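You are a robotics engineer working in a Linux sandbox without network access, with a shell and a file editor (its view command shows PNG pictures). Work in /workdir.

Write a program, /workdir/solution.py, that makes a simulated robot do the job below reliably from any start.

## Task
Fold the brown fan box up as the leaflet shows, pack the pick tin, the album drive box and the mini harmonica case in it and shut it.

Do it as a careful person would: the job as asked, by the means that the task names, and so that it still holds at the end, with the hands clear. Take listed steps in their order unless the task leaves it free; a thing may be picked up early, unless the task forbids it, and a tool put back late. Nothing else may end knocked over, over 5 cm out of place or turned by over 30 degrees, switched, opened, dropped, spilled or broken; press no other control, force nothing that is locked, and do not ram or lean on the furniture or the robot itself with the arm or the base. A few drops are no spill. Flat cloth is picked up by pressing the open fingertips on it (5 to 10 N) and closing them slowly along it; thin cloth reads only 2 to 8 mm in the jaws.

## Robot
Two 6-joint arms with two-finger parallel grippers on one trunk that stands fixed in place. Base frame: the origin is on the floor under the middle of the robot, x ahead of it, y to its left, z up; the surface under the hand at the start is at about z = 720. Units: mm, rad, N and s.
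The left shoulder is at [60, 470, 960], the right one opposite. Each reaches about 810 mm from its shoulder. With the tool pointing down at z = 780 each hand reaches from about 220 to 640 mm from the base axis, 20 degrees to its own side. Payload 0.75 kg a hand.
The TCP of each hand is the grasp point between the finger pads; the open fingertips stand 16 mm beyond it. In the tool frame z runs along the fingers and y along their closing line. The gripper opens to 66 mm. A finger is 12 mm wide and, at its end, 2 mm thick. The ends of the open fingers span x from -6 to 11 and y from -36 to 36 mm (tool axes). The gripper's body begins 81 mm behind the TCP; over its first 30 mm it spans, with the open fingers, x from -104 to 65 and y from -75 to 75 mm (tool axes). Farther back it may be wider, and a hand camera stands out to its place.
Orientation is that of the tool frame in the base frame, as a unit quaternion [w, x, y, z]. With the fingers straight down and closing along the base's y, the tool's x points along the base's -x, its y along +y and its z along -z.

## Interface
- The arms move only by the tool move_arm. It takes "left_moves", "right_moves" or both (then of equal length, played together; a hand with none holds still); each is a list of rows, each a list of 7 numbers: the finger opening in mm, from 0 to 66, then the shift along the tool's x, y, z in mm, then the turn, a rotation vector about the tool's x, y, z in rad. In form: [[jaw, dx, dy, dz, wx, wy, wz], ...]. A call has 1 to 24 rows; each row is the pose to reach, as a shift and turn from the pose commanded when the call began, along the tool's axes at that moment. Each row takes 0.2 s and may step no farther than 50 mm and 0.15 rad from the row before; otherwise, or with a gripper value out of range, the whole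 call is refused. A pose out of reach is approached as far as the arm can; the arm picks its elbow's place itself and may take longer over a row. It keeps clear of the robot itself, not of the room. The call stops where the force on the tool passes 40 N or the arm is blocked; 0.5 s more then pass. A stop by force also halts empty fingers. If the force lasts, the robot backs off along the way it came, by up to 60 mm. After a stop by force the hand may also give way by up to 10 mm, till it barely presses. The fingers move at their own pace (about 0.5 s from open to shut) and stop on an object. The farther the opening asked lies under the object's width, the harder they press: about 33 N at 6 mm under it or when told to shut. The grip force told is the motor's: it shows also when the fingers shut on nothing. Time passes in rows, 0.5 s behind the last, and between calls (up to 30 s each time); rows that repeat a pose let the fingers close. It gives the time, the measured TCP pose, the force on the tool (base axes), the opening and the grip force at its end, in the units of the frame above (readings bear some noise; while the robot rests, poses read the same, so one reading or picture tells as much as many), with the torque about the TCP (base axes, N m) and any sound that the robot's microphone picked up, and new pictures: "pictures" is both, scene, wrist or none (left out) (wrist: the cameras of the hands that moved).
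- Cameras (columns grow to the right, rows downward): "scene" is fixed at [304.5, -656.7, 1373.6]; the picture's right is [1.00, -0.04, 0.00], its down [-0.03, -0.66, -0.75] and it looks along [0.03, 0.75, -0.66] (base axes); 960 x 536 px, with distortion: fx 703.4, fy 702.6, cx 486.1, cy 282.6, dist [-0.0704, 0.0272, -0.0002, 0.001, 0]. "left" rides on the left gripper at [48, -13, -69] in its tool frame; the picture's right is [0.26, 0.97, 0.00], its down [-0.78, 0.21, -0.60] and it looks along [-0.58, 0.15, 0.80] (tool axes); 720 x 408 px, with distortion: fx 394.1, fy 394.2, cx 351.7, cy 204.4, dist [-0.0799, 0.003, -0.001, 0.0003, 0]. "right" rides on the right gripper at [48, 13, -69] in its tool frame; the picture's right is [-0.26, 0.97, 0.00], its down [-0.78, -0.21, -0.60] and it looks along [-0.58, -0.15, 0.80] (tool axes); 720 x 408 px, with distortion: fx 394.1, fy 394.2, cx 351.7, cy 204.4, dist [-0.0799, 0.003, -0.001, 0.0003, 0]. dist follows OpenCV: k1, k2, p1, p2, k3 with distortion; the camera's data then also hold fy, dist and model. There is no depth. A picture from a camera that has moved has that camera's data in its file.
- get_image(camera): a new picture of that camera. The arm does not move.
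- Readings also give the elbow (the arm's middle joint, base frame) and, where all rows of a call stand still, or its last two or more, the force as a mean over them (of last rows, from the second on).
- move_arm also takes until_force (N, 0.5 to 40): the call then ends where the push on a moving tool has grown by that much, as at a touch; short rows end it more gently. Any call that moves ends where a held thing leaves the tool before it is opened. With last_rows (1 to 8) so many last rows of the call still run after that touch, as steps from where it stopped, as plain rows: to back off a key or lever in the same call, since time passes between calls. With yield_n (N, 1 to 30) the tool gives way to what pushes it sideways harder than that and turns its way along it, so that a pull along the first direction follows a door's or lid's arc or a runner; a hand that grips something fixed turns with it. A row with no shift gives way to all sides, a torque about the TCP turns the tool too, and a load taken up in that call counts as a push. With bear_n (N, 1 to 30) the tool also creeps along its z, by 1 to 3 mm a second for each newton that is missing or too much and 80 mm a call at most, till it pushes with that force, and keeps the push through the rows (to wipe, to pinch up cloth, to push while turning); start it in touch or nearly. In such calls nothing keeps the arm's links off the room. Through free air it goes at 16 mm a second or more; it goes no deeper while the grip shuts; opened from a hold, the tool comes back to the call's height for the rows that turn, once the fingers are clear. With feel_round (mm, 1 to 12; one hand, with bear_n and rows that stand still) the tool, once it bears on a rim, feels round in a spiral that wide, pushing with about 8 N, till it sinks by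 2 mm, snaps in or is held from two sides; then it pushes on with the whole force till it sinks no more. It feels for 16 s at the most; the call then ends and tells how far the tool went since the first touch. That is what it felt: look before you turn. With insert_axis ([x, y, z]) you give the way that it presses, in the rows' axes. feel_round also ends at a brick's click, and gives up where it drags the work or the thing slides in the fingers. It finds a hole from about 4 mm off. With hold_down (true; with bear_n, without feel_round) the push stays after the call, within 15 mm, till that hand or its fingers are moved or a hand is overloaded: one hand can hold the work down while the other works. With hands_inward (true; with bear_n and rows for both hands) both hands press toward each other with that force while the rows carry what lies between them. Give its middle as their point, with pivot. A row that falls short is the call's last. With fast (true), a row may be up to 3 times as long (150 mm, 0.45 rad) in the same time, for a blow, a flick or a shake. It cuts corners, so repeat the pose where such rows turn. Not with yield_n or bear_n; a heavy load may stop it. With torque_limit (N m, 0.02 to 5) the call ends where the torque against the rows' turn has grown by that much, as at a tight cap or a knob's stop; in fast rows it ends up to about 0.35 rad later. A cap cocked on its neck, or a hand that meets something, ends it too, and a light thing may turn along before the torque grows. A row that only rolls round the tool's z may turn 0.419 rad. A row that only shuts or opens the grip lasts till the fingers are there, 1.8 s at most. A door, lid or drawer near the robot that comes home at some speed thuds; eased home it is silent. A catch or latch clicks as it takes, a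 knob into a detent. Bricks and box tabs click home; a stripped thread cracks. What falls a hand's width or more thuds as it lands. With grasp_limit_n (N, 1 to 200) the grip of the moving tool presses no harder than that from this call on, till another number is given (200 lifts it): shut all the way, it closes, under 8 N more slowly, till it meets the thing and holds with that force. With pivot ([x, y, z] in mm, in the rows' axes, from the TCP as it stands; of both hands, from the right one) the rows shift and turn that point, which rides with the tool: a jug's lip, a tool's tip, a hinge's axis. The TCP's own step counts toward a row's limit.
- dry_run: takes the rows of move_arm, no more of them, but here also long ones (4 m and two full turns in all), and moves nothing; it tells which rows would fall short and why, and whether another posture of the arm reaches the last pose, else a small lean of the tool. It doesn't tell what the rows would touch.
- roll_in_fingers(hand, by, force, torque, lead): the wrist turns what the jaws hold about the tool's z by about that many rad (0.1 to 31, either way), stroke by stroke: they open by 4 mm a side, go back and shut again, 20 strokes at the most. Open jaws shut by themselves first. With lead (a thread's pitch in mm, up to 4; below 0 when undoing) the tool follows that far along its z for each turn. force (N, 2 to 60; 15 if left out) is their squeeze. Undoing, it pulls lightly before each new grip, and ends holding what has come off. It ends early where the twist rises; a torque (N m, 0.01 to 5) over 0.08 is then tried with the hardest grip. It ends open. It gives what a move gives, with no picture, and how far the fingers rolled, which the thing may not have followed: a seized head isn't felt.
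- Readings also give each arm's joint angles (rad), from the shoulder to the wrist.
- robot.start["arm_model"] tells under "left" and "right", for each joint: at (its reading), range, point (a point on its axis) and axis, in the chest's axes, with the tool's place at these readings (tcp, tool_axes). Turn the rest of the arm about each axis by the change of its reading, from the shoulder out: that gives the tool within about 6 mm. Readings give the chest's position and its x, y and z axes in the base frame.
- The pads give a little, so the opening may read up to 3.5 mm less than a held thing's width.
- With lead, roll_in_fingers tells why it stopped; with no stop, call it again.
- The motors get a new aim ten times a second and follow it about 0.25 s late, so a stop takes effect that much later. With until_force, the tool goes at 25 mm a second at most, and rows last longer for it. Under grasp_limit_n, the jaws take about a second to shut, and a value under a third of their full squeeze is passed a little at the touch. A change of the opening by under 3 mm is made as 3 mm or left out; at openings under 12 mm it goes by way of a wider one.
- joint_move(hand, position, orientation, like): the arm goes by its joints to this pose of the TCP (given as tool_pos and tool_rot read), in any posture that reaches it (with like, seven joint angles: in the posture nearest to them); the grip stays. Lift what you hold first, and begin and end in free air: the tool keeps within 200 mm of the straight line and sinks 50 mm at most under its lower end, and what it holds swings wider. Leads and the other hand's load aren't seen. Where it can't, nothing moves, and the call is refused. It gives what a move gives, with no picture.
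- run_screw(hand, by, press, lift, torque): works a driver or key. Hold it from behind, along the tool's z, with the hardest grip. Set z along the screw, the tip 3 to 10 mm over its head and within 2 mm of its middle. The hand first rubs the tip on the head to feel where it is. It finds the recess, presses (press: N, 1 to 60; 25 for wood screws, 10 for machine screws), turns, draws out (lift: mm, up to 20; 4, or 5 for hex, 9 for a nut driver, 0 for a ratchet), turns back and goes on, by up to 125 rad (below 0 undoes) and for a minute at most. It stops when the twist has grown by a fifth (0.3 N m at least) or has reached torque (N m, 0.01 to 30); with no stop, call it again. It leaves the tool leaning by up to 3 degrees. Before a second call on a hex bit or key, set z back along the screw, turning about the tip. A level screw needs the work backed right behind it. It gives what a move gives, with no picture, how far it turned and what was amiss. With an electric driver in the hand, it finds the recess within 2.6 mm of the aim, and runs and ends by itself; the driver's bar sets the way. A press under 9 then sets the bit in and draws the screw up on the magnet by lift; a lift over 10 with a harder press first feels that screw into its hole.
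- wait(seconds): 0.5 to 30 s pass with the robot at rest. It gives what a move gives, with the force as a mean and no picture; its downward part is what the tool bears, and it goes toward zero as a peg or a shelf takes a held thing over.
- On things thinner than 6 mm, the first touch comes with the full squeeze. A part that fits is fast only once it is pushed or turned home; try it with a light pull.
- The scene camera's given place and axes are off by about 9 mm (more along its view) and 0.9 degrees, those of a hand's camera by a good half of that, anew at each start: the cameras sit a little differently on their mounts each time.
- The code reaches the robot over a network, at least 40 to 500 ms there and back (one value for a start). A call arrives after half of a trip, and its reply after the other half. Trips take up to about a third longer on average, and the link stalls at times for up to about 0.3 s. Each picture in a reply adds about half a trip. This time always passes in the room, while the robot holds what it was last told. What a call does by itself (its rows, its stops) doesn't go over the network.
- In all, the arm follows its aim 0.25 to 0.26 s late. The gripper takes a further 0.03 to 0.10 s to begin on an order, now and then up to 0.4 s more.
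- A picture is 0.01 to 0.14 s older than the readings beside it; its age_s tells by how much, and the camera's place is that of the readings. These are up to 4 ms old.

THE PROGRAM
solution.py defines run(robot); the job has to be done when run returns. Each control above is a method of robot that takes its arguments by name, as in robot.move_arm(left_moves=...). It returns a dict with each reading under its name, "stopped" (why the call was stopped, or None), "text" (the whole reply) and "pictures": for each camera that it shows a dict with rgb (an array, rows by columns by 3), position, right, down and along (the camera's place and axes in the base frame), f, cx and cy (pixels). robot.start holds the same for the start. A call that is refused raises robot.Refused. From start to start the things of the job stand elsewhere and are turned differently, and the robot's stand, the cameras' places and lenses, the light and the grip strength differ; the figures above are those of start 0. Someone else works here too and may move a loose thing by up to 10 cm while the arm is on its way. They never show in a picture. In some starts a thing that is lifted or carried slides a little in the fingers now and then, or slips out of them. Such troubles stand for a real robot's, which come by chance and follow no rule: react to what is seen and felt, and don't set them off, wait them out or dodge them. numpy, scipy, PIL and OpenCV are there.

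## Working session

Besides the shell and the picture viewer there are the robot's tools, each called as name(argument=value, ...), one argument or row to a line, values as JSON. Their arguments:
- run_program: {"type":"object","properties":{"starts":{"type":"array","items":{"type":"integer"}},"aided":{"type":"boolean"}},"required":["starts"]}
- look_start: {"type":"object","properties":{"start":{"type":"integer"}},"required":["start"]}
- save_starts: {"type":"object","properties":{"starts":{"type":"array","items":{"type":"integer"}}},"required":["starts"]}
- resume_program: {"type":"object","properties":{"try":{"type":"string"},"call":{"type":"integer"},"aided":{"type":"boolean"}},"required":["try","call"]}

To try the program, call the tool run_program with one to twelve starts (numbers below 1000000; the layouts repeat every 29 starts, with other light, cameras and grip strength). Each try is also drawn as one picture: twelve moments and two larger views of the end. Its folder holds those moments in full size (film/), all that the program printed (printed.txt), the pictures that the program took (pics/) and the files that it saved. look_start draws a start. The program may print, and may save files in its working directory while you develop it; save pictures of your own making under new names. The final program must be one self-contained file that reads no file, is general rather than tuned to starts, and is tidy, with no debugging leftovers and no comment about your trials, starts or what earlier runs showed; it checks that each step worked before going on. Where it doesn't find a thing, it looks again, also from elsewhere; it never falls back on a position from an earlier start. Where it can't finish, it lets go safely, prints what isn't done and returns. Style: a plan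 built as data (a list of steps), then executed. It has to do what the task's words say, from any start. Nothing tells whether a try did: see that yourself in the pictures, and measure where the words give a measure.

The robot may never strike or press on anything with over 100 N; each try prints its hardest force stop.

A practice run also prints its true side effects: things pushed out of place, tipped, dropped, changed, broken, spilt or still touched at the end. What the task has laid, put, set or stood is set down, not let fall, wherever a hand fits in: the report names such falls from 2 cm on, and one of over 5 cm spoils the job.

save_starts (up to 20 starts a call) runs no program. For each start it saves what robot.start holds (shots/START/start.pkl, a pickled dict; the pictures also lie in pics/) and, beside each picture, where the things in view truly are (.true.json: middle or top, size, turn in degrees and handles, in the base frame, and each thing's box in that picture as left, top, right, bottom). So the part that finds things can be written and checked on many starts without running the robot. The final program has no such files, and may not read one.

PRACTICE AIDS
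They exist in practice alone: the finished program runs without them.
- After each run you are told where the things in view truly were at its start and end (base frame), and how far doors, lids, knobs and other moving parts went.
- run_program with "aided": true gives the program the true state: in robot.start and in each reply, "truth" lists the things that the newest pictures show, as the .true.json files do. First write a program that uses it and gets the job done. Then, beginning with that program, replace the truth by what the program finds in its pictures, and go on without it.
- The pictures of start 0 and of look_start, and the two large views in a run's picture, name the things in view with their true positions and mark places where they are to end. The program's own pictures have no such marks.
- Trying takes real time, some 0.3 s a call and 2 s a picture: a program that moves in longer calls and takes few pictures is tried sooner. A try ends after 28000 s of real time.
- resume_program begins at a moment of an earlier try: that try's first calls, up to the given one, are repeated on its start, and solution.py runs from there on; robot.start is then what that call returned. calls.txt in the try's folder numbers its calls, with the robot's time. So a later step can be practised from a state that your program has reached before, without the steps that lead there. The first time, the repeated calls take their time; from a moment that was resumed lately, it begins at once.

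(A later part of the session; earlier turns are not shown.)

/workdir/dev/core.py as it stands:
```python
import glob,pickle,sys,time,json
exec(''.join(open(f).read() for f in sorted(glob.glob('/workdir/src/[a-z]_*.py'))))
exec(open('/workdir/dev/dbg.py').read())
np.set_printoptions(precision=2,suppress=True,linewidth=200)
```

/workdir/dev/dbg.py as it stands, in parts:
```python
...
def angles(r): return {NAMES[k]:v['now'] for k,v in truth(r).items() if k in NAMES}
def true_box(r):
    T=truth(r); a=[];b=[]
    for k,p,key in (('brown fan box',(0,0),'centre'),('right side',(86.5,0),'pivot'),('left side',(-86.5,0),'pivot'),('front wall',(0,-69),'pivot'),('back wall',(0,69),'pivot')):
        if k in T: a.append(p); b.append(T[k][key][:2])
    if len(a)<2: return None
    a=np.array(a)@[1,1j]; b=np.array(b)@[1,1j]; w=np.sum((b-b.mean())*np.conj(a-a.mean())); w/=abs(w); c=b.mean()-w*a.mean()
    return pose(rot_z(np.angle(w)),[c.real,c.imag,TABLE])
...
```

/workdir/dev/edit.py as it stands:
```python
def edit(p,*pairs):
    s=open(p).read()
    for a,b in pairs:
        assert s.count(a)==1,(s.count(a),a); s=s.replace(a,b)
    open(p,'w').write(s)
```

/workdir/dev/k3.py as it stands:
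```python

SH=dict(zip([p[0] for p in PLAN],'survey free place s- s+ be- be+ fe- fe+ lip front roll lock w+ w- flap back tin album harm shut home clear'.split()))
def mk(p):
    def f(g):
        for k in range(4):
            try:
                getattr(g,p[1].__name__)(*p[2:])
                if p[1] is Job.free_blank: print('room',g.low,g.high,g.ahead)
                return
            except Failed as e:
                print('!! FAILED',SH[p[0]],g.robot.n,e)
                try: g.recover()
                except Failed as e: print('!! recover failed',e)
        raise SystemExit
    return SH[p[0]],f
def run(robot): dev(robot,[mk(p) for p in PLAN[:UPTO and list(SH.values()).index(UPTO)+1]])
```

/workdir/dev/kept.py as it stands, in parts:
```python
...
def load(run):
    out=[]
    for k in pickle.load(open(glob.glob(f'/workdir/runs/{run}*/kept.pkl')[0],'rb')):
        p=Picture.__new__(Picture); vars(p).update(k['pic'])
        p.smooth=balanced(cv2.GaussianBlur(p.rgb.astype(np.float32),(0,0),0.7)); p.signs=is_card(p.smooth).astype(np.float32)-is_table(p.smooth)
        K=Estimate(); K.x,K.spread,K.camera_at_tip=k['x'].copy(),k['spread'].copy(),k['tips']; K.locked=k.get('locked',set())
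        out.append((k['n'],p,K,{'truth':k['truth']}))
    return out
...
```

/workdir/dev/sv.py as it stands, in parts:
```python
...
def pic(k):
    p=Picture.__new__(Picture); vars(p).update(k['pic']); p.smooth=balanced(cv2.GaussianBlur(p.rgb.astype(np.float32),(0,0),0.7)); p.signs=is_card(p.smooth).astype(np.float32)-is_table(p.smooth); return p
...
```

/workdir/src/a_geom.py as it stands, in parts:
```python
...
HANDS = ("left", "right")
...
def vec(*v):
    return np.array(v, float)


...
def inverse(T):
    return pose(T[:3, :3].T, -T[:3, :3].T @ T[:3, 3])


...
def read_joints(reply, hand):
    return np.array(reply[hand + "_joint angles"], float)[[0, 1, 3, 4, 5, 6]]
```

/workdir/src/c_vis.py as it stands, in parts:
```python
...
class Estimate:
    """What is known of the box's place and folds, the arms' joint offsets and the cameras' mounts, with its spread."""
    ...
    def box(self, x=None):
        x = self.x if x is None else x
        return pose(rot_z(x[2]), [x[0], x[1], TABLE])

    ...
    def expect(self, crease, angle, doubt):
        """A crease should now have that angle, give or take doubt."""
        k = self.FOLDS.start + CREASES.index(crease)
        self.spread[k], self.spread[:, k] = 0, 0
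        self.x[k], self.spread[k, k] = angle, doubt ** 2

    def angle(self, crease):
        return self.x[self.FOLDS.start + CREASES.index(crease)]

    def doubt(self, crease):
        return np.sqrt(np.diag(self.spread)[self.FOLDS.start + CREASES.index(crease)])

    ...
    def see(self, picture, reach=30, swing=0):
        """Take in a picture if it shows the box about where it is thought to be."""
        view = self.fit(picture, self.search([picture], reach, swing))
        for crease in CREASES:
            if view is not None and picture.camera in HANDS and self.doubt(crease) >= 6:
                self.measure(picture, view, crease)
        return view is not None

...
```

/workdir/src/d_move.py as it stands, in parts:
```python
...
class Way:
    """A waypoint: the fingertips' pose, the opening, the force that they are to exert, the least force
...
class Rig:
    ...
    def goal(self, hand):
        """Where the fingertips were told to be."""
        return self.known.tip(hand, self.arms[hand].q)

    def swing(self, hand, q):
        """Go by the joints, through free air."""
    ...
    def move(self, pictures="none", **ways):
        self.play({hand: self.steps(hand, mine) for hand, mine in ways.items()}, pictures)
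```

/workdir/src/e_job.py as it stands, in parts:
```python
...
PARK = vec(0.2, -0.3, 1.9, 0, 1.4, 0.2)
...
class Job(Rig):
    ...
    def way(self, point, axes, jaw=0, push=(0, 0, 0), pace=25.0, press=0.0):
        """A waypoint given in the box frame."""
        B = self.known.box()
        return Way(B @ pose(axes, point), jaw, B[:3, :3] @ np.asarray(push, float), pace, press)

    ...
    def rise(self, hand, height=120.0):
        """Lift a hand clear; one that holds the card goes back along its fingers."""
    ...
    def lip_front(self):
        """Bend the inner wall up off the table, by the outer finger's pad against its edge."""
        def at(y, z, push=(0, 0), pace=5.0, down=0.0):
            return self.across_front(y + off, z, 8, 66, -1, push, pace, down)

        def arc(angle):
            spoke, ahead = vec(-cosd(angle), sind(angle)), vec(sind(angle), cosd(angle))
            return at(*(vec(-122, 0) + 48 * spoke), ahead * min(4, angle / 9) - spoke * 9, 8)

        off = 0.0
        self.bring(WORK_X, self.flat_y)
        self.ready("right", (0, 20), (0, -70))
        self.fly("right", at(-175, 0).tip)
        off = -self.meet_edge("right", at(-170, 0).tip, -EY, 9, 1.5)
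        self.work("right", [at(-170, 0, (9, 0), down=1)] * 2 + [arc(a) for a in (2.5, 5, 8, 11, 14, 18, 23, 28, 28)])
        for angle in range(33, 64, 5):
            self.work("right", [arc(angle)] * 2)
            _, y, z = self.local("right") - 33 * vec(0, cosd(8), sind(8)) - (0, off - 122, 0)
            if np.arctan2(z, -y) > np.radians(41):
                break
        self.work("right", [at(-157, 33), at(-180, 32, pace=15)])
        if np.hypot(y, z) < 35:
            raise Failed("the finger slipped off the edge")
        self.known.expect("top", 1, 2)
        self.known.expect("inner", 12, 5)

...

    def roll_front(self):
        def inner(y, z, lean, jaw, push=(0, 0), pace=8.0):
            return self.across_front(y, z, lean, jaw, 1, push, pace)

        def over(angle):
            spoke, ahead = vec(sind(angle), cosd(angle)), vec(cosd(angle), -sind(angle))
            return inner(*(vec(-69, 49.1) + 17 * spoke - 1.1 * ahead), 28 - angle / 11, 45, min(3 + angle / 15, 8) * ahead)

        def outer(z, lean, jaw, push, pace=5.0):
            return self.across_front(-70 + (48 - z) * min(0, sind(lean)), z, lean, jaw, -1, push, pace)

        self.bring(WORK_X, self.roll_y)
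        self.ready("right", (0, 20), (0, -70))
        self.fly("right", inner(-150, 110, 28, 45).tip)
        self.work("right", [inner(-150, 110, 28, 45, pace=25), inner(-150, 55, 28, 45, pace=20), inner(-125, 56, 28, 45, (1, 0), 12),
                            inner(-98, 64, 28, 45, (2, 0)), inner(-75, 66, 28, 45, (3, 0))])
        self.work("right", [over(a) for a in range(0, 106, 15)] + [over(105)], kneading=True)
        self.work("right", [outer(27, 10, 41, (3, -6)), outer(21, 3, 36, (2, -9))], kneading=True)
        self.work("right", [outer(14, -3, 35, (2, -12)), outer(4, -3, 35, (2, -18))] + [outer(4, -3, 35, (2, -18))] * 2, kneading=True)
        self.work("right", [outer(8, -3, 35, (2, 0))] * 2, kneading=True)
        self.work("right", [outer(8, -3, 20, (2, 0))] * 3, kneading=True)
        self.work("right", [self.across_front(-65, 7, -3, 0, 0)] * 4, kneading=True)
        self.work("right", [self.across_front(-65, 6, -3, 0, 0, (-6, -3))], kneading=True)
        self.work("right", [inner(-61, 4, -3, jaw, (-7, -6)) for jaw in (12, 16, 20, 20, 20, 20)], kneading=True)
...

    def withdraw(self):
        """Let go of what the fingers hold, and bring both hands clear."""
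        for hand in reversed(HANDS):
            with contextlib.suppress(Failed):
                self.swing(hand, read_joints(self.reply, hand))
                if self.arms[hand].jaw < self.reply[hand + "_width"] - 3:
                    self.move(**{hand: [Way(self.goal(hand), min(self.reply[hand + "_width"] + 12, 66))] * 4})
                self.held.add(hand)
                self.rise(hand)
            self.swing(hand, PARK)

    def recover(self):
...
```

resume_program(
  try="091_start81",
  call=203,
  aided=true,
)

```text
start 81: the program ran to its end; ended at 511 s after 37 calls; force stops 0; side effects: fan box is still touched; fan box inner is still touched; picture: runs/099_start81/film.png
truly, at the start (base frame, mm): brown fan box middle [447.0, 211.0, 721.0], turned 173.0 degrees; pick tin middle [328.0, -153.0, 732.0], turned -95.0 degrees; brown fan box inside top [446.0, 209.0, 723.0], turned 173.0 degrees; album drive box middle [402.0, -154.0, 733.0], turned -90.0 degrees; mini harmonica case middle [472.0, -154.0, 734.0], turned -86.0 degrees; brown fan box right side middle [337.0, 225.0, 721.0], turned to 0.0 degrees (shut 90.0, open 0.0); brown fan box right back ear middle [325.0, 133.0, 721.0], turned to 0.0 degrees (shut 90.0, open 0.0); merchandise tray middle [400.0, -154.0, 725.0], turned -90.0 degrees; brown fan box back wall middle [435.0, 118.0, 721.0], turned to -0.0 degrees (shut 90.0, open 0.0); brown fan box lid flap middle [413.0, -52.0, 721.0], turned to 0.0 degrees (shut 90.0, open 0.0); brown fan box right front ear middle [349.0, 319.0, 721.0], turned to -0.0 degrees (shut 90.0, open 0.0); brown fan box front wall middle [458.0, 303.0, 721.0], turned to -0.0 degrees (shut 90.0, open 0.0); brown fan box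 right lid wing middle [324.0, 41.0, 721.0], turned to 0.0 degrees (shut 90.0, open 0.0); folded tour t-shirt middle [431.0, -341.0, 772.0], turned -90.0 degrees; brown fan box lid middle [424.0, 31.0, 721.0], turned to 0.0 degrees (shut 90.0, open 0.0); brown fan box wall top middle [462.0, 331.0, 721.0], turned to -0.0 degrees (shut 90.0, open 0.0)
truly, at the end (base frame, mm): brown fan box middle [344.0, 9.0, 721.0], turned -1.0 degrees; pick tin middle [328.0, -153.0, 732.0], turned -95.0 degrees; brown fan box inside top [344.0, 11.0, 723.0], turned -1.0 degrees; album drive box middle [402.0, -154.0, 733.0], turned -90.0 degrees; mini harmonica case middle [472.0, -154.0, 734.0], turned -86.0 degrees; brown fan box wall top middle [343.0, -59.0, 770.0], turned to 87.1 degrees (shut 90.0, open 0.0); brown fan box front wall middle [343.0, -61.0, 746.0], turned to 86.9 degrees (shut 90.0, open 0.0); brown fan box inner wall middle [343.0, -37.0, 756.0], turned to 42.9 degrees (shut 90.0, open 0.0); brown fan box back wall middle [346.0, 102.0, 721.0], turned to 0.1 degrees (shut 90.0, open 0.0); brown fan box right front ear middle [401.0, -58.0, 746.0], turned to 89.4 degrees (shut 90.0, open 0.0); brown fan box left back ear middle [287.0, 76.0, 745.0], turned to 90.5 degrees (shut 90.0, open 0.0); brown fan box left front ear middle [286.0, -54.0, 745.0], turned to 92.4 degrees (shut 90.0, open 0.0); brown fan box right back ear middle [406.0, 75.0, 746.0], turned to 86.2 degrees (shut 90.0, open 0.0); brown fan box left side middle [259.0, 11.0, 746.0], turned to 91.6 degrees (shut 90.0, open 0.0); brown fan box right side middle [431.0, 7.0, 746.0], turned to 89.2 degrees (shut 90.0, open 0.0); merchandise tray middle [400.0, -154.0, 725.0], turned -90.0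 degrees
truly, parts that move: brown fan box right side turns from 90 (shut) to 0 (open) degrees: 0 at the start, 0 to 91.9 on the way, 89.2 at the end; brown fan box right back ear turns from 90 (shut) to 0 (open) degrees: 0 at the start, 0 to 86.4 on the way, 86.2 at the end; brown fan box back wall turns from 90 (shut) to 0 (open) degrees: -0 at the start, -0 to 0.2 on the way, 0.1 at the end; brown fan box lid flap turns from 90 (shut) to 0 (open) degrees: 0 at the start, 0 to 0 on the way, 0 at the end; brown fan box right front ear turns from 90 (shut) to 0 (open) degrees: -0 at the start, -0 to 96.3 on the way, 89.4 at the end; brown fan box front wall turns from 90 (shut) to 0 (open) degrees: -0 at the start, -0.2 to 90.8 on the way, 86.9 at the end; brown fan box right lid wing turns from 90 (shut) to 0 (open) degrees: 0 at the start, 0 to 0.1 on the way, 0.1 at the end; brown fan box lid turns from 90 (shut) to 0 (open) degrees: 0 at the start, -0.1 to 0 on the way, -0 at the end
room: from 091_start81
room up box-1 82/2/27 s89,92 e89,90 [-71.  61.] F [-6.  4.]
room 0 box-1 88/2/27 s89,92 e89,90 [-65.  61.] F [-5.  3.]
room 15 box-1 90/4/27 s89,92 e90,90 [-61.  62.] F [-6.  3.]
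room 30 box-1 91/9/36 s89,92 e90,90 [-59.  60.] F [-10.   5.]
room 45 box-1 91/12/42 s89,92 e92,93 [-57.  58.] F [-11.   8.]
room 60 box-1 91/20/47 s89,92 e96,97 [-55.  57.] F [-10.  10.]
room 75 box-1 91/34/47 s89,92 e96,97 [-53.  54.] F [-8. 12.]
room 90 box-1 91/52/47 s89,92 e95,96 [-51.  50.] F [-4. 12.]
room 105 box-1 88/82/44 s89,92 e89,93 [-53.  44.] F [-3.  9.]
!! gave up
s-=92 fe-=93 be-=91 s+=89 fe+=89 be+=87 inner=44 top=82 front=88
```

```bash
cd /workdir/dev; python - <<'EOF'
from edit import edit
edit('../src/e_job.py',
('''            return inner(*(vec(-69, 49.1) + 17 * spoke - 1.1 * ahead), 28 - angle / 11, 45, min(3 + angle / 15, 8) * ahead)''',
'''            radius = np.interp(angle, (0, 45, 105), (13, 13.5, 17))
            return inner(*(vec(-69, 49.1) + radius * spoke - 1.1 * ahead), 28 - angle / 11, 45, min(4 + angle / 10, 8) * ahead)'''),
('inner(-98, 64, 28, 45, (2, 0)), inner(-75, 66, 28, 45, (3, 0))','inner(-98, 60, 28, 45, (2, 0)), inner(-75, 62, 28, 45, (3, 0))'),
('''    def roll_front(self):
''','''    def roll_front(self):
        """Bend the wall's top over, pushing close to it, then push the inner wall down and pinch it home."""
'''),
('ahead * min(4, angle / 9) - spoke * 9, 8)','ahead * min(4, angle / 9) - spoke * np.interp(angle, (30, 45), (9, 6)), 8)'),
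('for angle in range(33, 64, 5):','for angle in range(32, 69, 4):'),
('np.arctan2(z, -y) > np.radians(41)','np.arctan2(z, -y) > np.radians(40)'),
('''    def withdraw(self):
        """Let go of what the fingers hold, and bring both hands clear."""
        for hand in reversed(HANDS):
            with contextlib.suppress(Failed):
                self.swing(hand, read_joints(self.reply, hand))
                if self.arms[hand].jaw < self.reply[hand + "_width"] - 3:
                    self.move(**{hand: [Way(self.goal(hand), min(self.reply[hand + "_width"] + 12, 66))] * 4})
                self.held.add(hand)
                self.rise(hand)
            self.swing(hand, PARK)
''','''    def let_go(self, hand, wider):
        """Relax the arm, open the fingers so much wider, and draw them back."""
        self.swing(hand, read_joints(self.reply, hand))
        if wider:
            self.move(**{hand: [Way(self.goal(hand), min(self.reply[hand + "_width"] + wider, 66))] * 4})
        self.held.add(hand)
        self.rise(hand)

    def withdraw(self):
        """Bring both hands clear; fingers that are caught open all the way."""
        for hand in reversed(HANDS):
            gripping = self.arms[hand].jaw < self.reply[hand + "_width"] - 3
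            for wider in (12 * gripping, 66):
                with contextlib.suppress(Failed):
                    self.let_go(hand, wider)
                    break
            self.swing(hand, PARK)
'''))
EOF
cd ..; UPTO=lock python dev/mk.py k3.py 091_start81 lip
```

```text
resume 091_start81 call 203
```

resume_program(
  try="091_start81",
  call=203,
  aided=true,
)

```text
start 81: the program ran to its end; ended at 596 s after 75 calls; force stops 1, the hardest at 40 N; side effects: fan box is still touched; picture: runs/100_start81/film.png
truly, at the start (base frame, mm): brown fan box middle [447.0, 211.0, 721.0], turned 173.0 degrees; pick tin middle [328.0, -153.0, 732.0], turned -95.0 degrees; brown fan box inside top [446.0, 209.0, 723.0], turned 173.0 degrees; album drive box middle [402.0, -154.0, 733.0], turned -90.0 degrees; mini harmonica case middle [472.0, -154.0, 734.0], turned -86.0 degrees; brown fan box right side middle [337.0, 225.0, 721.0], turned to 0.0 degrees (shut 90.0, open 0.0); brown fan box right back ear middle [325.0, 133.0, 721.0], turned to 0.0 degrees (shut 90.0, open 0.0); merchandise tray middle [400.0, -154.0, 725.0], turned -90.0 degrees; brown fan box back wall middle [435.0, 118.0, 721.0], turned to -0.0 degrees (shut 90.0, open 0.0); brown fan box lid flap middle [413.0, -52.0, 721.0], turned to 0.0 degrees (shut 90.0, open 0.0); brown fan box right front ear middle [349.0, 319.0, 721.0], turned to -0.0 degrees (shut 90.0, open 0.0); brown fan box front wall middle [458.0, 303.0, 721.0], turned to -0.0 degrees (shut 90.0, open 0.0); brown fan box right lid wing middle [324.0, 41.0, 721.0], turned to 0.0 degrees (shut 90.0, open 0.0); folded tour t-shirt middle [431.0, -341.0, 772.0], turned -90.0 degrees;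 brown fan box lid middle [424.0, 31.0, 721.0], turned to 0.0 degrees (shut 90.0, open 0.0); brown fan box wall top middle [462.0, 331.0, 721.0], turned to -0.0 degrees (shut 90.0, open 0.0)
truly, at the end (base frame, mm): brown fan box middle [346.0, 14.0, 721.0], turned -1.0 degrees; pick tin middle [328.0, -153.0, 732.0], turned -95.0 degrees; brown fan box inside top [346.0, 16.0, 723.0], turned -1.0 degrees; album drive box middle [402.0, -154.0, 733.0], turned -90.0 degrees; mini harmonica case middle [472.0, -154.0, 734.0], turned -86.0 degrees; brown fan box back wall middle [347.0, 107.0, 721.0], turned to 0.1 degrees (shut 90.0, open 0.0); brown fan box left back ear middle [288.0, 80.0, 745.0], turned to 90.4 degrees (shut 90.0, open 0.0); brown fan box right back ear middle [406.0, 81.0, 745.0], turned to 86.1 degrees (shut 90.0, open 0.0); brown fan box left side middle [260.0, 15.0, 746.0], turned to 91.5 degrees (shut 90.0, open 0.0); brown fan box right side middle [433.0, 13.0, 746.0], turned to 90.0 degrees (shut 90.0, open 0.0); brown fan box inner wall middle [346.0, -48.0, 747.0], turned to 95.7 degrees (shut 90.0, open 0.0); brown fan box front wall middle [346.0, -55.0, 746.0], turned to 89.4 degrees (shut 90.0, open 0.0); brown fan box wall top middle [346.0, -52.0, 770.0], turned to 83.4 degrees (shut 90.0, open 0.0); brown fan box lid middle [348.0, 195.0, 722.0], turned to -0.1 degrees (shut 90.0, open 0.0); brown fan box left lid wing middle [248.0, 199.0, 722.0], turned to 0.2 degrees (shut 90.0, open 0.0); brown fan box right lid wing middle [448.0, 197.0, 722.0], turned to 0.2 degrees (shut 90.0, open 0.0)
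truly, parts that move: brown fan box right side turns from 90 (shut) to 0 (open) degrees: 0 at the start, 0 to 91.9 on the way, 90 at the end; brown fan box right back ear turns from 90 (shut) to 0 (open) degrees: 0 at the start, 0 to 86.4 on the way, 86.1 at the end; brown fan box back wall turns from 90 (shut) to 0 (open) degrees: -0 at the start, -0 to 0.2 on the way, 0.1 at the end; brown fan box lid flap turns from 90 (shut) to 0 (open) degrees: 0 at the start, 0 to 0.5 on the way, 0.5 at the end; brown fan box right front ear turns from 90 (shut) to 0 (open) degrees: -0 at the start, -0 to 90 on the way, 89.6 at the end; brown fan box front wall turns from 90 (shut) to 0 (open) degrees: -0 at the start, -0.2 to 90.5 on the way, 89.4 at the end; brown fan box right lid wing turns from 90 (shut) to 0 (open) degrees: 0 at the start, 0 to 0.2 on the way, 0.2 at the end; brown fan box lid turns from 90 (shut) to 0 (open) degrees: 0 at the start, -0.1 to 0 on the way, -0.1 at the end
room: from 091_start81
240 r [ -3 -73   0] e[-3 -2 -4] F[ 0 -1  0] w16 | inner=100 top=80 stopped in row 2 (left hand): the force on the tool passed its limit at 40 N (the readings are from aft
!! FAILED roll 240 the arm was stopped: stopped in row 2 (left hand): the force on the tool passed its limit at 40 N (the readings are from after the stop); the commanded
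== end @ 278
s-=92 fe-=91 be-=91 s+=89 fe+=89 be+=87 inner=96 top=83 front=89
```

```bash
cd /workdir; cut -c1-150 runs/100_start81/full.txt
```

```text
== lip @ 203
207 r [  -2 -133   19] e[-2 -3 -8] F[ -4 -19  -3] w66 | inner=10 top=10 
208 r [  -2 -130   25] e[-2 -2 -5] F[ -3 -19  -2] w66 | inner=13 top=12 
209 r [  -1 -127   31] e[-1 -1 -1] F[ -5 -19   1] w66 | inner=20 top=14 
210 r [  -1 -114   45] e[-1 10 10] F[ -2 -12   7] w66 | inner=47 top=11 
211 r [   0 -145   37] e[0 0 0] F[ 6  9 -3] w66 | inner=20 top=-1 
== front @ 211
212 r [   2 -112   46] e[ 2 -1  0] F[ 1 -1 -5] w66 | inner=33 top=7 front=9 
213 r [-10 -69  53] e[-10   7  -3] F[ 0 -5 -5] w66 | inner=22 top=3 front=51 fe+=88 s+=90 
214 r [ -1 -41  58] e[-1  3  2] F[ -3 -10   3] w66 | top=1 front=87 fe+=89 
215 r [   0 -120  116] e[0 1 0] F[ 5  7 -4] w66 | fe+=86 front=44 
   see r40/0/1   off[2.1 1.6] 0.3 inner=16±5(21)
== roll @ 217
222 l [ -1 -80   7] e[ 2 -2  3] F[ 5 -5 -4] w0 | front=38 box[ -6 -93] -1 
   see l254/0/2   off[3. 3.] 0.5 inner=16±5(21) front=45±2(38)
   see r59/0/1   off[2.9 1.9] 0.8 front=43±2(38) inner=13±3(21)
232 r [ -3 -91  52] e[-3  4  0] F[-5 -6  4] w45 | inner=23 front=83 fe+=89 s+=89 
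233 r [ -5 -75  35] e[-5 -2 -4] F[-6 -2 10] w46 | top=90 front=87 inner=38 fe-=92 
234 r [ -4 -52  16] e[-4  0 -6] F[-4 -7  6] w35 | inner=41 front=90 top=97 
235 r [ -3 -57   0] e[-3 -2 -3] F[-1 -4 26] w34 | inner=55 fe-=91 
236 r [ -3 -57   2] e[-3 -2 -5] F[-2 -7 -8] w35 | front=89 
237 r [ -2 -60   2] e[-2  3 -5] F[ 9 11 -5] w22 | inner=78 top=86 
238 r [ -2 -66   3] e[-2 -1 -4] F[ 7 11 -5] w8 | inner=109 top=71 
240 r [ -3 -73   0] e[-3 -2 -4] F[ 0 -1  0] w16 | inner=100 top=80 stopped in row 2 (left hand): the force on the tool passed its limit at 40 N (the r
!! FAILED roll 240 the arm was stopped: stopped in row 2 (left hand): the force on the tool passed its limit at 40 N (the readings are from after the 
   see r85/43/2 NO 
   see r88/43/2 NO 
   see r136/48/2 NO 
   see r136/48/2 NO 
   see s360/44/1   off[2.  1.6] 0.4 top=3±3(80) fe+=85±2(90) inner=13±3(99) front=43±2(90)
   see l225/13/1   off[3.3 1.9] 0.3 top=3±3(80) inner=13±3(99) front=43±2(90)
   see r39/30/0 NO 
   see r28/65/0 NO 
   see r84/55/1 NO 
   see r69/64/2 NO 
   see s351/35/1   off[1.9 1.6] 0.2 inner=13±3(99) front=43±2(90) top=3±3(80)
267 r [ -6 -77  31] e[-6 -3 -8] F[-7 -2  4] w46 | inner=98 heard: click, click 
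272 r [ -1 -65   5] e[-1  0 -2] F[ 4  7 -2] w8 | top=82 
274 r [ -1 -75   2] e[-1 -4 -2] F[ 7 22 -6] w22 | inner=97 top=83 
275 r [  0 -65  65] e[ 0  0 -1] F[ 5  6 -4] w31 | inner=96 
   see r49/0/0   off[2.2 3.7] -0.0
== lock @ 278
== end @ 278
s-=92 fe-=91 be-=91 s+=89 fe+=89 be+=87 inner=96 top=83 front=89
```

```bash
cd /workdir/dev; cat > hf.py <<'EOF'
from core import *
import os
for f in sorted(sum([glob.glob(f'/workdir/runs/{a}*/log.pkl') for a in sys.argv[1:]],[])):
    d=os.path.dirname(f)
    try: S={k:pickle.loads(v)['n'] for k,v in pickle.load(open(d+'/states.pkl','rb')).items()}
    except Exception: continue
    L=pickle.load(open(f,'rb')); names=list(S); s=d.split('/')[-1][4:]+' '
    for a,b in zip(names,names[1:]):
        for h in HANDS:
            ls=[l for l in L if S[a]<l['n']<=S[b] and h+'_ft_force' in l['r']]
            if not ls: continue
            m=max(ls,key=lambda l:np.linalg.norm(l['r'][h+'_ft_force'])); F=np.linalg.norm(m['r'][h+'_ft_force'])
            if F>31: s+=f"{a}:{h[0]}{F:.0f}(q5={read_joints(m['r'],h)[4]:.2f}) "
    print(s,[ (l['n'],l['r']['stopped'][8:32]) for l in L if l['r'].get('stopped') and 'force' in l['r']['stopped']])
EOF
python hf.py 088 091 100; python - <<'EOF'
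from core import *
for run in ('100_start81','091_start80'):
  S={k:pickle.loads(v)['n'] for k,v in pickle.load(open(f'/workdir/runs/{run}/states.pkl','rb')).items()}
  for l in pickle.load(open(f'/workdir/runs/{run}/log.pkl','rb')):
    if len(l['hs'])==2 and S['roll']<l['n']<=S['roll']+24: print(l['n'],np.round(l['r']['left_ft_force']),np.round(l['r']['left_tool_pos']),read_joints(l['r'],'left'))
EOF
```

```text
start22  []
start58  [(97, 'in row 7 (left hand): th')]
start59 s-:r34(q5=0.46)  []
start60 s-:l34(q5=0.20)  [(427, 'in row 4 (left hand): th'), (449, 'in row 4 (left hand): th'), (471, 'in row 4 (left hand): th')]
start61  []
start63  []
start64  [(82, 'in row 6 (left hand): th')]
start65 s-:r35(q5=0.58)  [(426, 'in row 6 (left hand): th'), (447, 'in row 7 (left hand): th'), (468, 'in row 5 (left hand): th')]
start68  []
start69  []
start70  [(212, 'in row 6 (right hand): t')]
start71  []
start100  []
start72  []
start73 roll:r32(q5=1.04)  []
start75 s-:l34(q5=0.61)  []
start76  []
start77  []
start78 roll:r31(q5=1.08)  []
start79  []
start80  []
start81  [(237, 'in row 2 (left hand): th'), (238, 'in row 6 (right hand): t'), (239, '(right hand): the force '), (240, 'in row 7 (right hand): t'), (268, 'in row 3 (right hand): t')]
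start82  [(274, 'in row 6 (right hand): t')]
start84  []
start81  [(240, 'in row 2 (left hand): th')]
232 [ 0.  5. 20.] [343.  38. 737.] [0.87 0.73 1.74 0.96 0.38 1.62]
233 [ 0. -2. 19.] [343.  38. 737.] [0.87 0.73 1.74 0.96 0.38 1.61]
234 [-1.  3. 20.] [343.  38. 737.] [0.87 0.73 1.74 0.96 0.37 1.62]
235 [-0.  4. 18.] [343.  38. 737.] [0.87 0.73 1.74 0.96 0.38 1.63]
236 [-2.  6. 20.] [343.  38. 737.] [0.87 0.73 1.74 0.96 0.38 1.63]
237 [-1.  3. 19.] [343.  38. 737.] [0.87 0.73 1.74 0.95 0.38 1.63]
238 [-1.  1. 22.] [343.  38. 737.] [0.87 0.73 1.74 0.95 0.38 1.62]
239 [-1. -7. 16.] [343.  37. 737.] [0.88 0.73 1.74 0.95 0.38 1.62]
240 [ 1. -1. -0.] [343.  37. 738.] [0.88 0.73 1.74 0.95 0.38 1.62]
248 [ 2.  3. 18.] [355.  46. 740.] [0.85 0.71 1.77 1.05 0.34 1.44]
249 [ 1. -4. 18.] [355.  47. 740.] [0.85 0.71 1.78 1.07 0.33 1.41]
250 [-3.  4.  6.] [355.  47. 741.] [0.85 0.71 1.77 1.06 0.34 1.43]
251 [ 3. -1. 12.] [355.  47. 740.] [0.85 0.71 1.78 1.07 0.34 1.41]
252 [ 4. -2. 11.] [355.  47. 740.] [0.85 0.71 1.78 1.08 0.34 1.4 ]
253 [ 2.  1. 12.] [355.  47. 740.] [0.85 0.71 1.78 1.08 0.34 1.4 ]
254 [ 1.  1. 13.] [355.  47. 741.] [0.85 0.71 1.78 1.08 0.34 1.4 ]
255 [-0. -0. 13.] [355.  48. 741.] [0.85 0.71 1.78 1.06 0.34 1.42]
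256 [-2. -5. 12.] [354.  47. 741.] [0.85 0.71 1.77 1.06 0.34 1.43]
257 [-3. -6. 12.] [355.  47. 740.] [0.85 0.71 1.77 1.05 0.34 1.44]
```

```bash
cd /workdir/dev; sed -n '/^class Estimate/,/def obstacles/p' ../src/c_vis.py; cat ms.py | head -20
```

```text
class Estimate:
    """What is known of the box's place and folds, the arms' joint offsets and the cameras' mounts, with its spread."""
    BOX, SCENE, FOLDS, SIZE = slice(0, 3), slice(3, 9), slice(45, 59), 59
    ARM = {"left": slice(9, 27), "right": slice(27, 45)}
    ARM_SPREAD = [0.02, 0.025, 0.025, 0.05, 0.04, 0.04] + [0.004] * 3 + [2.5] * 3 + [0.02] * 3 + [5] * 3

    def __init__(self, place=(380, 150, 0)):
        self.x = np.r_[place, np.zeros(self.SIZE - 3)]
        self.spread = np.diag(np.r_[40, 40, 0.2, [0.012] * 3, [7] * 3, self.ARM_SPREAD * 2, [0.05] * 14] ** 2)
        self.camera_at_tip = {hand: pose(p=-TIP) @ MOUNT[hand] for hand in HANDS}
        self.locked = set()

    def box(self, x=None):
        x = self.x if x is None else x
        return pose(rot_z(x[2]), [x[0], x[1], TABLE])

    def loosen_box(self, shift, degrees):
        """The box may have moved by so much, and what is folded may have given a little."""
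        self.spread[self.BOX, self.BOX] += np.diag(vec(shift, shift, np.radians(degrees)) ** 2)
        for crease in CREASES:
            if abs(self.angle(crease)) > 1 and crease not in self.locked:
                self.expect(crease, self.angle(crease), max(self.doubt(crease), 2.5))

    def lock(self, angles):
        """These creases are now held at these angles by other panels."""
        for crease, angle in angles.items():
            self.expect(crease, angle, 0.7)
            self.locked.add(crease)

    def expect(self, crease, angle, doubt):
        """A crease should now have that angle, give or take doubt."""
        k = self.FOLDS.start + CREASES.index(crease)
        self.spread[k], self.spread[:, k] = 0, 0
        self.x[k], self.spread[k, k] = angle, doubt ** 2

    def angle(self, crease):
        return self.x[self.FOLDS.start + CREASES.index(crease)]

    def doubt(self, crease):
        return np.sqrt(np.diag(self.spread)[self.FOLDS.start + CREASES.index(crease)])

    def sure(self, panel):
        return panel == "floor" or self.doubt(panel) < 6 and self.sure(PANELS[panel][0])

    def arm_terms(self, hand, x=None):
        a = (self.x if x is None else x)[self.ARM[hand]]
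        middle = vec(380, 0, TABLE)
        return a[:6], pose(p=middle) @ nudge(a[6:12]) @ pose(p=-middle), MOUNT[hand] @ nudge(a[12:])

    def hand_camera(self, hand, q, x=None):
        offsets, base, mount = self.arm_terms(hand, x)
        return base @ chain(hand, q + offsets)[0] @ mount

    def camera(self, picture, x=None):
        if picture.camera in HANDS:
            return self.hand_camera(picture.camera, picture.q, x)
        return picture.stated @ nudge((self.x if x is None else x)[self.SCENE])

    def tip(self, hand, q):
        return self.hand_camera(hand, q) @ inverse(self.camera_at_tip[hand])

    def joints(self, hand, tip, reach=REACH):
        offsets, base, mount = self.arm_terms(hand)
        q = joints_for(hand, inverse(base) @ tip @ self.camera_at_tip[hand] @ inverse(mount), reach)
        return None if q is None or np.any(np.abs(q - offsets)[3:] > 3.02) else q - offsets

    def search(self, pictures, reach, swing):
        """The place (x, y, yaw) at which the box covers most card and least table,
        within reach (mm) and swing (degrees) of where it is thought to be."""
        points = placed(panel_poses(self.x[self.FOLDS]), FACE_PANEL, FACE_POINT)
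        views = [(picture, inverse(self.camera(picture))) for picture in pictures]

        def best(middle, reach, step, yaw):
            line = np.arange(-reach, reach + 1, step)
            grid = np.array([(middle[0] + a, middle[1] + b, TABLE) for a in line for b in line])
            world = grid[:, None] + points @ rot_z(yaw).T
            score = sum(np.nan_to_num(picture.sample(picture.project(apply(T, world)), picture.signs)).mean(1)
                        for picture, T in views)
            score -= 1e-4 * np.linalg.norm(grid[:, :2] - self.x[:2], axis=1) + 0.01 * abs(yaw - self.x[2])
            return score.max(), *grid[score.argmax(), :2], yaw

        coarse = sorted(best(self.x, reach, 15, self.x[2] + np.radians(a)) for a in np.arange(-swing, swing + 1, 10))
        return vec(*max(best(found[1:], 20, 4, found[3] + np.radians(a))
                        for found in coarse[-1 - swing // 40:] for a in np.arange(-7.5, 8, 2.5))[1:])

    def fit(self, picture, place):
        """Fit the edges of the panels that are not in doubt, starting with the box at place. Gives the box's
        pose in the camera's frame and takes the fit in; or None where the picture does not bear it out."""
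        wobble = vec(0.006, 0.006, 0.004, 0.8, 0.8, 0.8) * (1 if picture.camera in HANDS else 0.1)
        centre = np.r_[self.x, np.zeros(6)]
        information = np.diag(np.r_[np.zeros(self.SIZE), 1 / wobble ** 2])
        information[:self.SIZE, :self.SIZE] = np.linalg.inv(self.spread)
        sure = np.array([self.sure(panel) for panel in PANELS])

        def view(x):
            return inverse(self.camera(picture, x) @ nudge(x[self.SIZE:])) @ self.box(x)

        def residuals(x):
            moved = placed(view(x) @ panel_poses(x[self.FOLDS]), panels[found], points[found])
            return ((picture.project(moved) - edge[found]) * n[found]).sum(1)

        x = np.r_[place, centre[3:]]
        for span in (24, 16, 10, 6, 4, 3):
            panels, points, uv, n = picture.silhouette(view(x) @ panel_poses(x[self.FOLDS]), sure)
            found, edge = picture.find_edges(uv, n, span, card_to_table) if len(uv) else ([], None)
            if np.sum(found) < 15:
                return None
            x, total = robust_fit(residuals, x, information, centre, span / 5)
        inside, outside = picture.sample(uv[None] + n * vec(-5, 5)[:, None, None], picture.signs)
        agree, against = (np.abs(residuals(x)) < 1.5).sum(), ((inside < -0.5) | (outside > 0.5)).sum()
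        surprise = (x - centre) @ information @ (x - centre)
        if agree < 35 or against > 0.35 * agree or surprise > 60:
            return None
        self.x, self.spread = x[:self.SIZE], np.linalg.inv(total)[:self.SIZE, :self.SIZE]
        return view(x)

    def measure(self, picture, view, crease):
        """Try a crease at all angles: its panels should cover card, not table, and show flutes at their edge."""
        k, folds = CREASES.index(crease), self.x[self.FOLDS].copy()
        angles, rating = np.arange(-70.0 * ("ear" in crease), 140, 1.5), []
        pixel, period = (view[2, 3] / picture.focal[0]) ** 2, FLUTES.get(crease[:-1])
        for folds[k] in angles:
            poses = view @ panel_poses(folds)
            flutes = picture.dashes(apply(poses[k + 1], fluted_edge(crease)), period) if period else 0
            rating.append(np.vdot(picture.covered(poses), picture.signs - 0.05) * pixel / 60 + 4 * flutes)
        rating = np.array(rating) - 2 * np.log1p(((angles - self.angle(crease)) / self.doubt(crease)) ** 2 / 3)
        best, weights = angles[rating.argmax()], np.exp(rating - rating.max())
        doubt = np.sqrt(np.average((angles - best) ** 2, weights=weights) + 4)
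        if doubt < min(12, self.doubt(crease)) or np.interp(self.angle(crease), angles, weights) < 0.02:
            self.expect(crease, best, doubt)

    def see(self, picture, reach=30, swing=0):
        """Take in a picture if it shows the box about where it is thought to be."""
        view = self.fit(picture, self.search([picture], reach, swing))
        for crease in CREASES:
            if view is not None and picture.camera in HANDS and self.doubt(crease) >= 6:
                self.measure(picture, view, crease)
        return view is not None

    def find(self, pictures, reach, swing):
        """Search for a box that may be anywhere nearby. Gives the number of pictures that bear the find out."""
        before = self.x.copy(), self.spread.copy()
        self.x[self.BOX] = self.search(pictures, reach, swing)
        self.loosen_box(25, 8)
        count = sum(self.see(picture, 45, 10) for picture in pictures)
        if not count:
            self.x, self.spread = before
        return count

    def top_view(self, picture, xs, ys, height=0.0, image=None):
        """A picture's colours, or an image made from it, on a level grid; rows go with x."""
        grid = np.stack(np.broadcast_arrays(xs[:, None], ys[None], TABLE + height), -1)
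        return picture.sample(picture.project(apply(inverse(self.camera(picture)), grid)), image)

    def obstacles(self, pictures):
from core import *
from sv import pic
# ms.py RUN call crease : picture with the model drawn, and the rating over angles
run,n,cr=sys.argv[1],int(sys.argv[2]),sys.argv[3]; out=[]
for k in pickle.load(open(f'/workdir/runs/{run}/kept.pkl','rb')):
    if not n-8<=k['n']<=n or k['pic']['camera']=='scene': continue
    K=Estimate(); K.x,K.spread,K.camera_at_tip,K.locked=k['x'].copy(),k['spread'].copy(),k['tips'],k['locked']; p=pic(k)
    view=K.fit(p,K.search([p],30,0)); im=p.rgb.copy()
    if view is not None:
        i=CREASES.index(cr); f=K.x[K.FOLDS].copy(); R=[]
        for f[i] in range(0,141,10): R.append(np.vdot(p.covered(view@panel_poses(f)),p.signs-0.05)*(view[2,3]/p.focal[0])**2/60)
        print(k['n'],K.angle(cr).round(),K.doubt(cr).round(),(np.array(R)-max(R)).round(1)); K.measure(p,view,cr); print('->',K.angle(cr),K.doubt(cr).round(),angles(k).get(cr))
        for T,s in zip(view@panel_poses(K.x[K.FOLDS]),SLABS): cv2.polylines(im,[p.project(apply(T,s[1::2])).round().astype(np.int32)],True,(255,0,0),1)
    out.append(im)
cv2.imwrite('/tmp/m.png',np.hstack(out)[...,::-1])
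```

```bash
cd /workdir/dev; cat sv.py | head -12; OMP_NUM_THREADS=1 python - <<'EOF'
from core import *
from sv import pic
for run,lo,hi in (('100_start81',241,264),('091_start81',241,268)):
  for k in pickle.load(open(f'/workdir/runs/{run}/kept.pkl','rb')):
    if not lo<=k['n']<=hi or k['pic']['camera']=='scene': continue
    K=Estimate(); K.x,K.spread,K.camera_at_tip,K.locked=k['x'].copy(),k['spread'].copy(),k['tips'],k['locked']; p=pic(k)
    for c in ('front','top','inner'): K.expect(c,70,25)
    ok=K.see(p); a=angles(k); TB=true_box(k)
    print(run,k['n'],p.camera,ok,[f"{K.angle(c):.0f}±{K.doubt(c):.0f}({a.get(c,-1):.0f})" for c in ('front','top','inner')], None if TB is None else (inverse(TB)@K.box())[:2,3])
EOF
```

```text
from core import *
import multiprocessing,os
def pic(k):
    p=Picture.__new__(Picture); vars(p).update(k['pic']); p.smooth=balanced(cv2.GaussianBlur(p.rgb.astype(np.float32),(0,0),0.7)); p.signs=is_card(p.smooth).astype(np.float32)-is_table(p.smooth); return p
def test(f):
    K=pickle.load(open(f,'rb'))
    if len(K)<8 or K[0]['n']>20 or K[0]['pic']['camera']!='scene': return None
    P=[pic(k) for k in K[:5]]; TB=next(B for B in(true_box(dict(truth=k['truth'])) for k in K) if B is not None)
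    C=[]; find=Estimate.find
    def spyf(s,*a): C.append(find(s,*a)); return C[-1]
    Estimate.find=spyf; t=time.time()
    try: D=inverse(TB)@find_blank(P).box(); out=f'{D[:2,3].round()} {np.degrees(yaw_of(D)):.0f}'
100_start81 248 right True ['88±2(90)', '70±25(80)', '70±25(99)'] [2.22 2.97]
100_start81 248 right True ['88±2(90)', '70±25(80)', '70±25(99)'] [2.18 2.94]
100_start81 250 right True ['90±3(90)', '70±25(80)', '70±25(99)'] [3.97 0.82]
100_start81 250 right True ['90±3(90)', '70±25(80)', '70±25(99)'] [3.89 0.5 ]
100_start81 258 left True ['90±2(90)', '70±25(80)', '70±25(99)'] [3.25 1.9 ]
100_start81 262 right True ['92±18(90)', '70±25(80)', '70±25(99)'] [2.86 2.1 ]
100_start81 262 right False ['70±25(90)', '70±25(80)', '70±25(99)'] [-5.26 62.03]
100_start81 264 right True ['90±6(90)', '70±25(80)', '70±25(99)'] [2.33 2.09]
100_start81 264 right True ['80±2(90)', '70±25(80)', '70±25(99)'] [ 1.9 10.1]
091_start81 249 right True ['30±6(49)', '58±12(5)', '70±25(79)'] [3.69 4.53]
091_start81 256 right True ['28±7(46)', '70±8(5)', '70±25(79)'] [2.54 2.77]
091_start81 261 right True ['33±3(46)', '70±25(5)', '70±25(79)'] [2.04 3.43]
091_start81 261 right False ['70±25(46)', '70±25(5)', '70±25(79)'] [-0.22 25.56]
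091_start81 263 right True ['39±3(46)', '70±25(5)', '70±25(79)'] [1.96 1.24]
```

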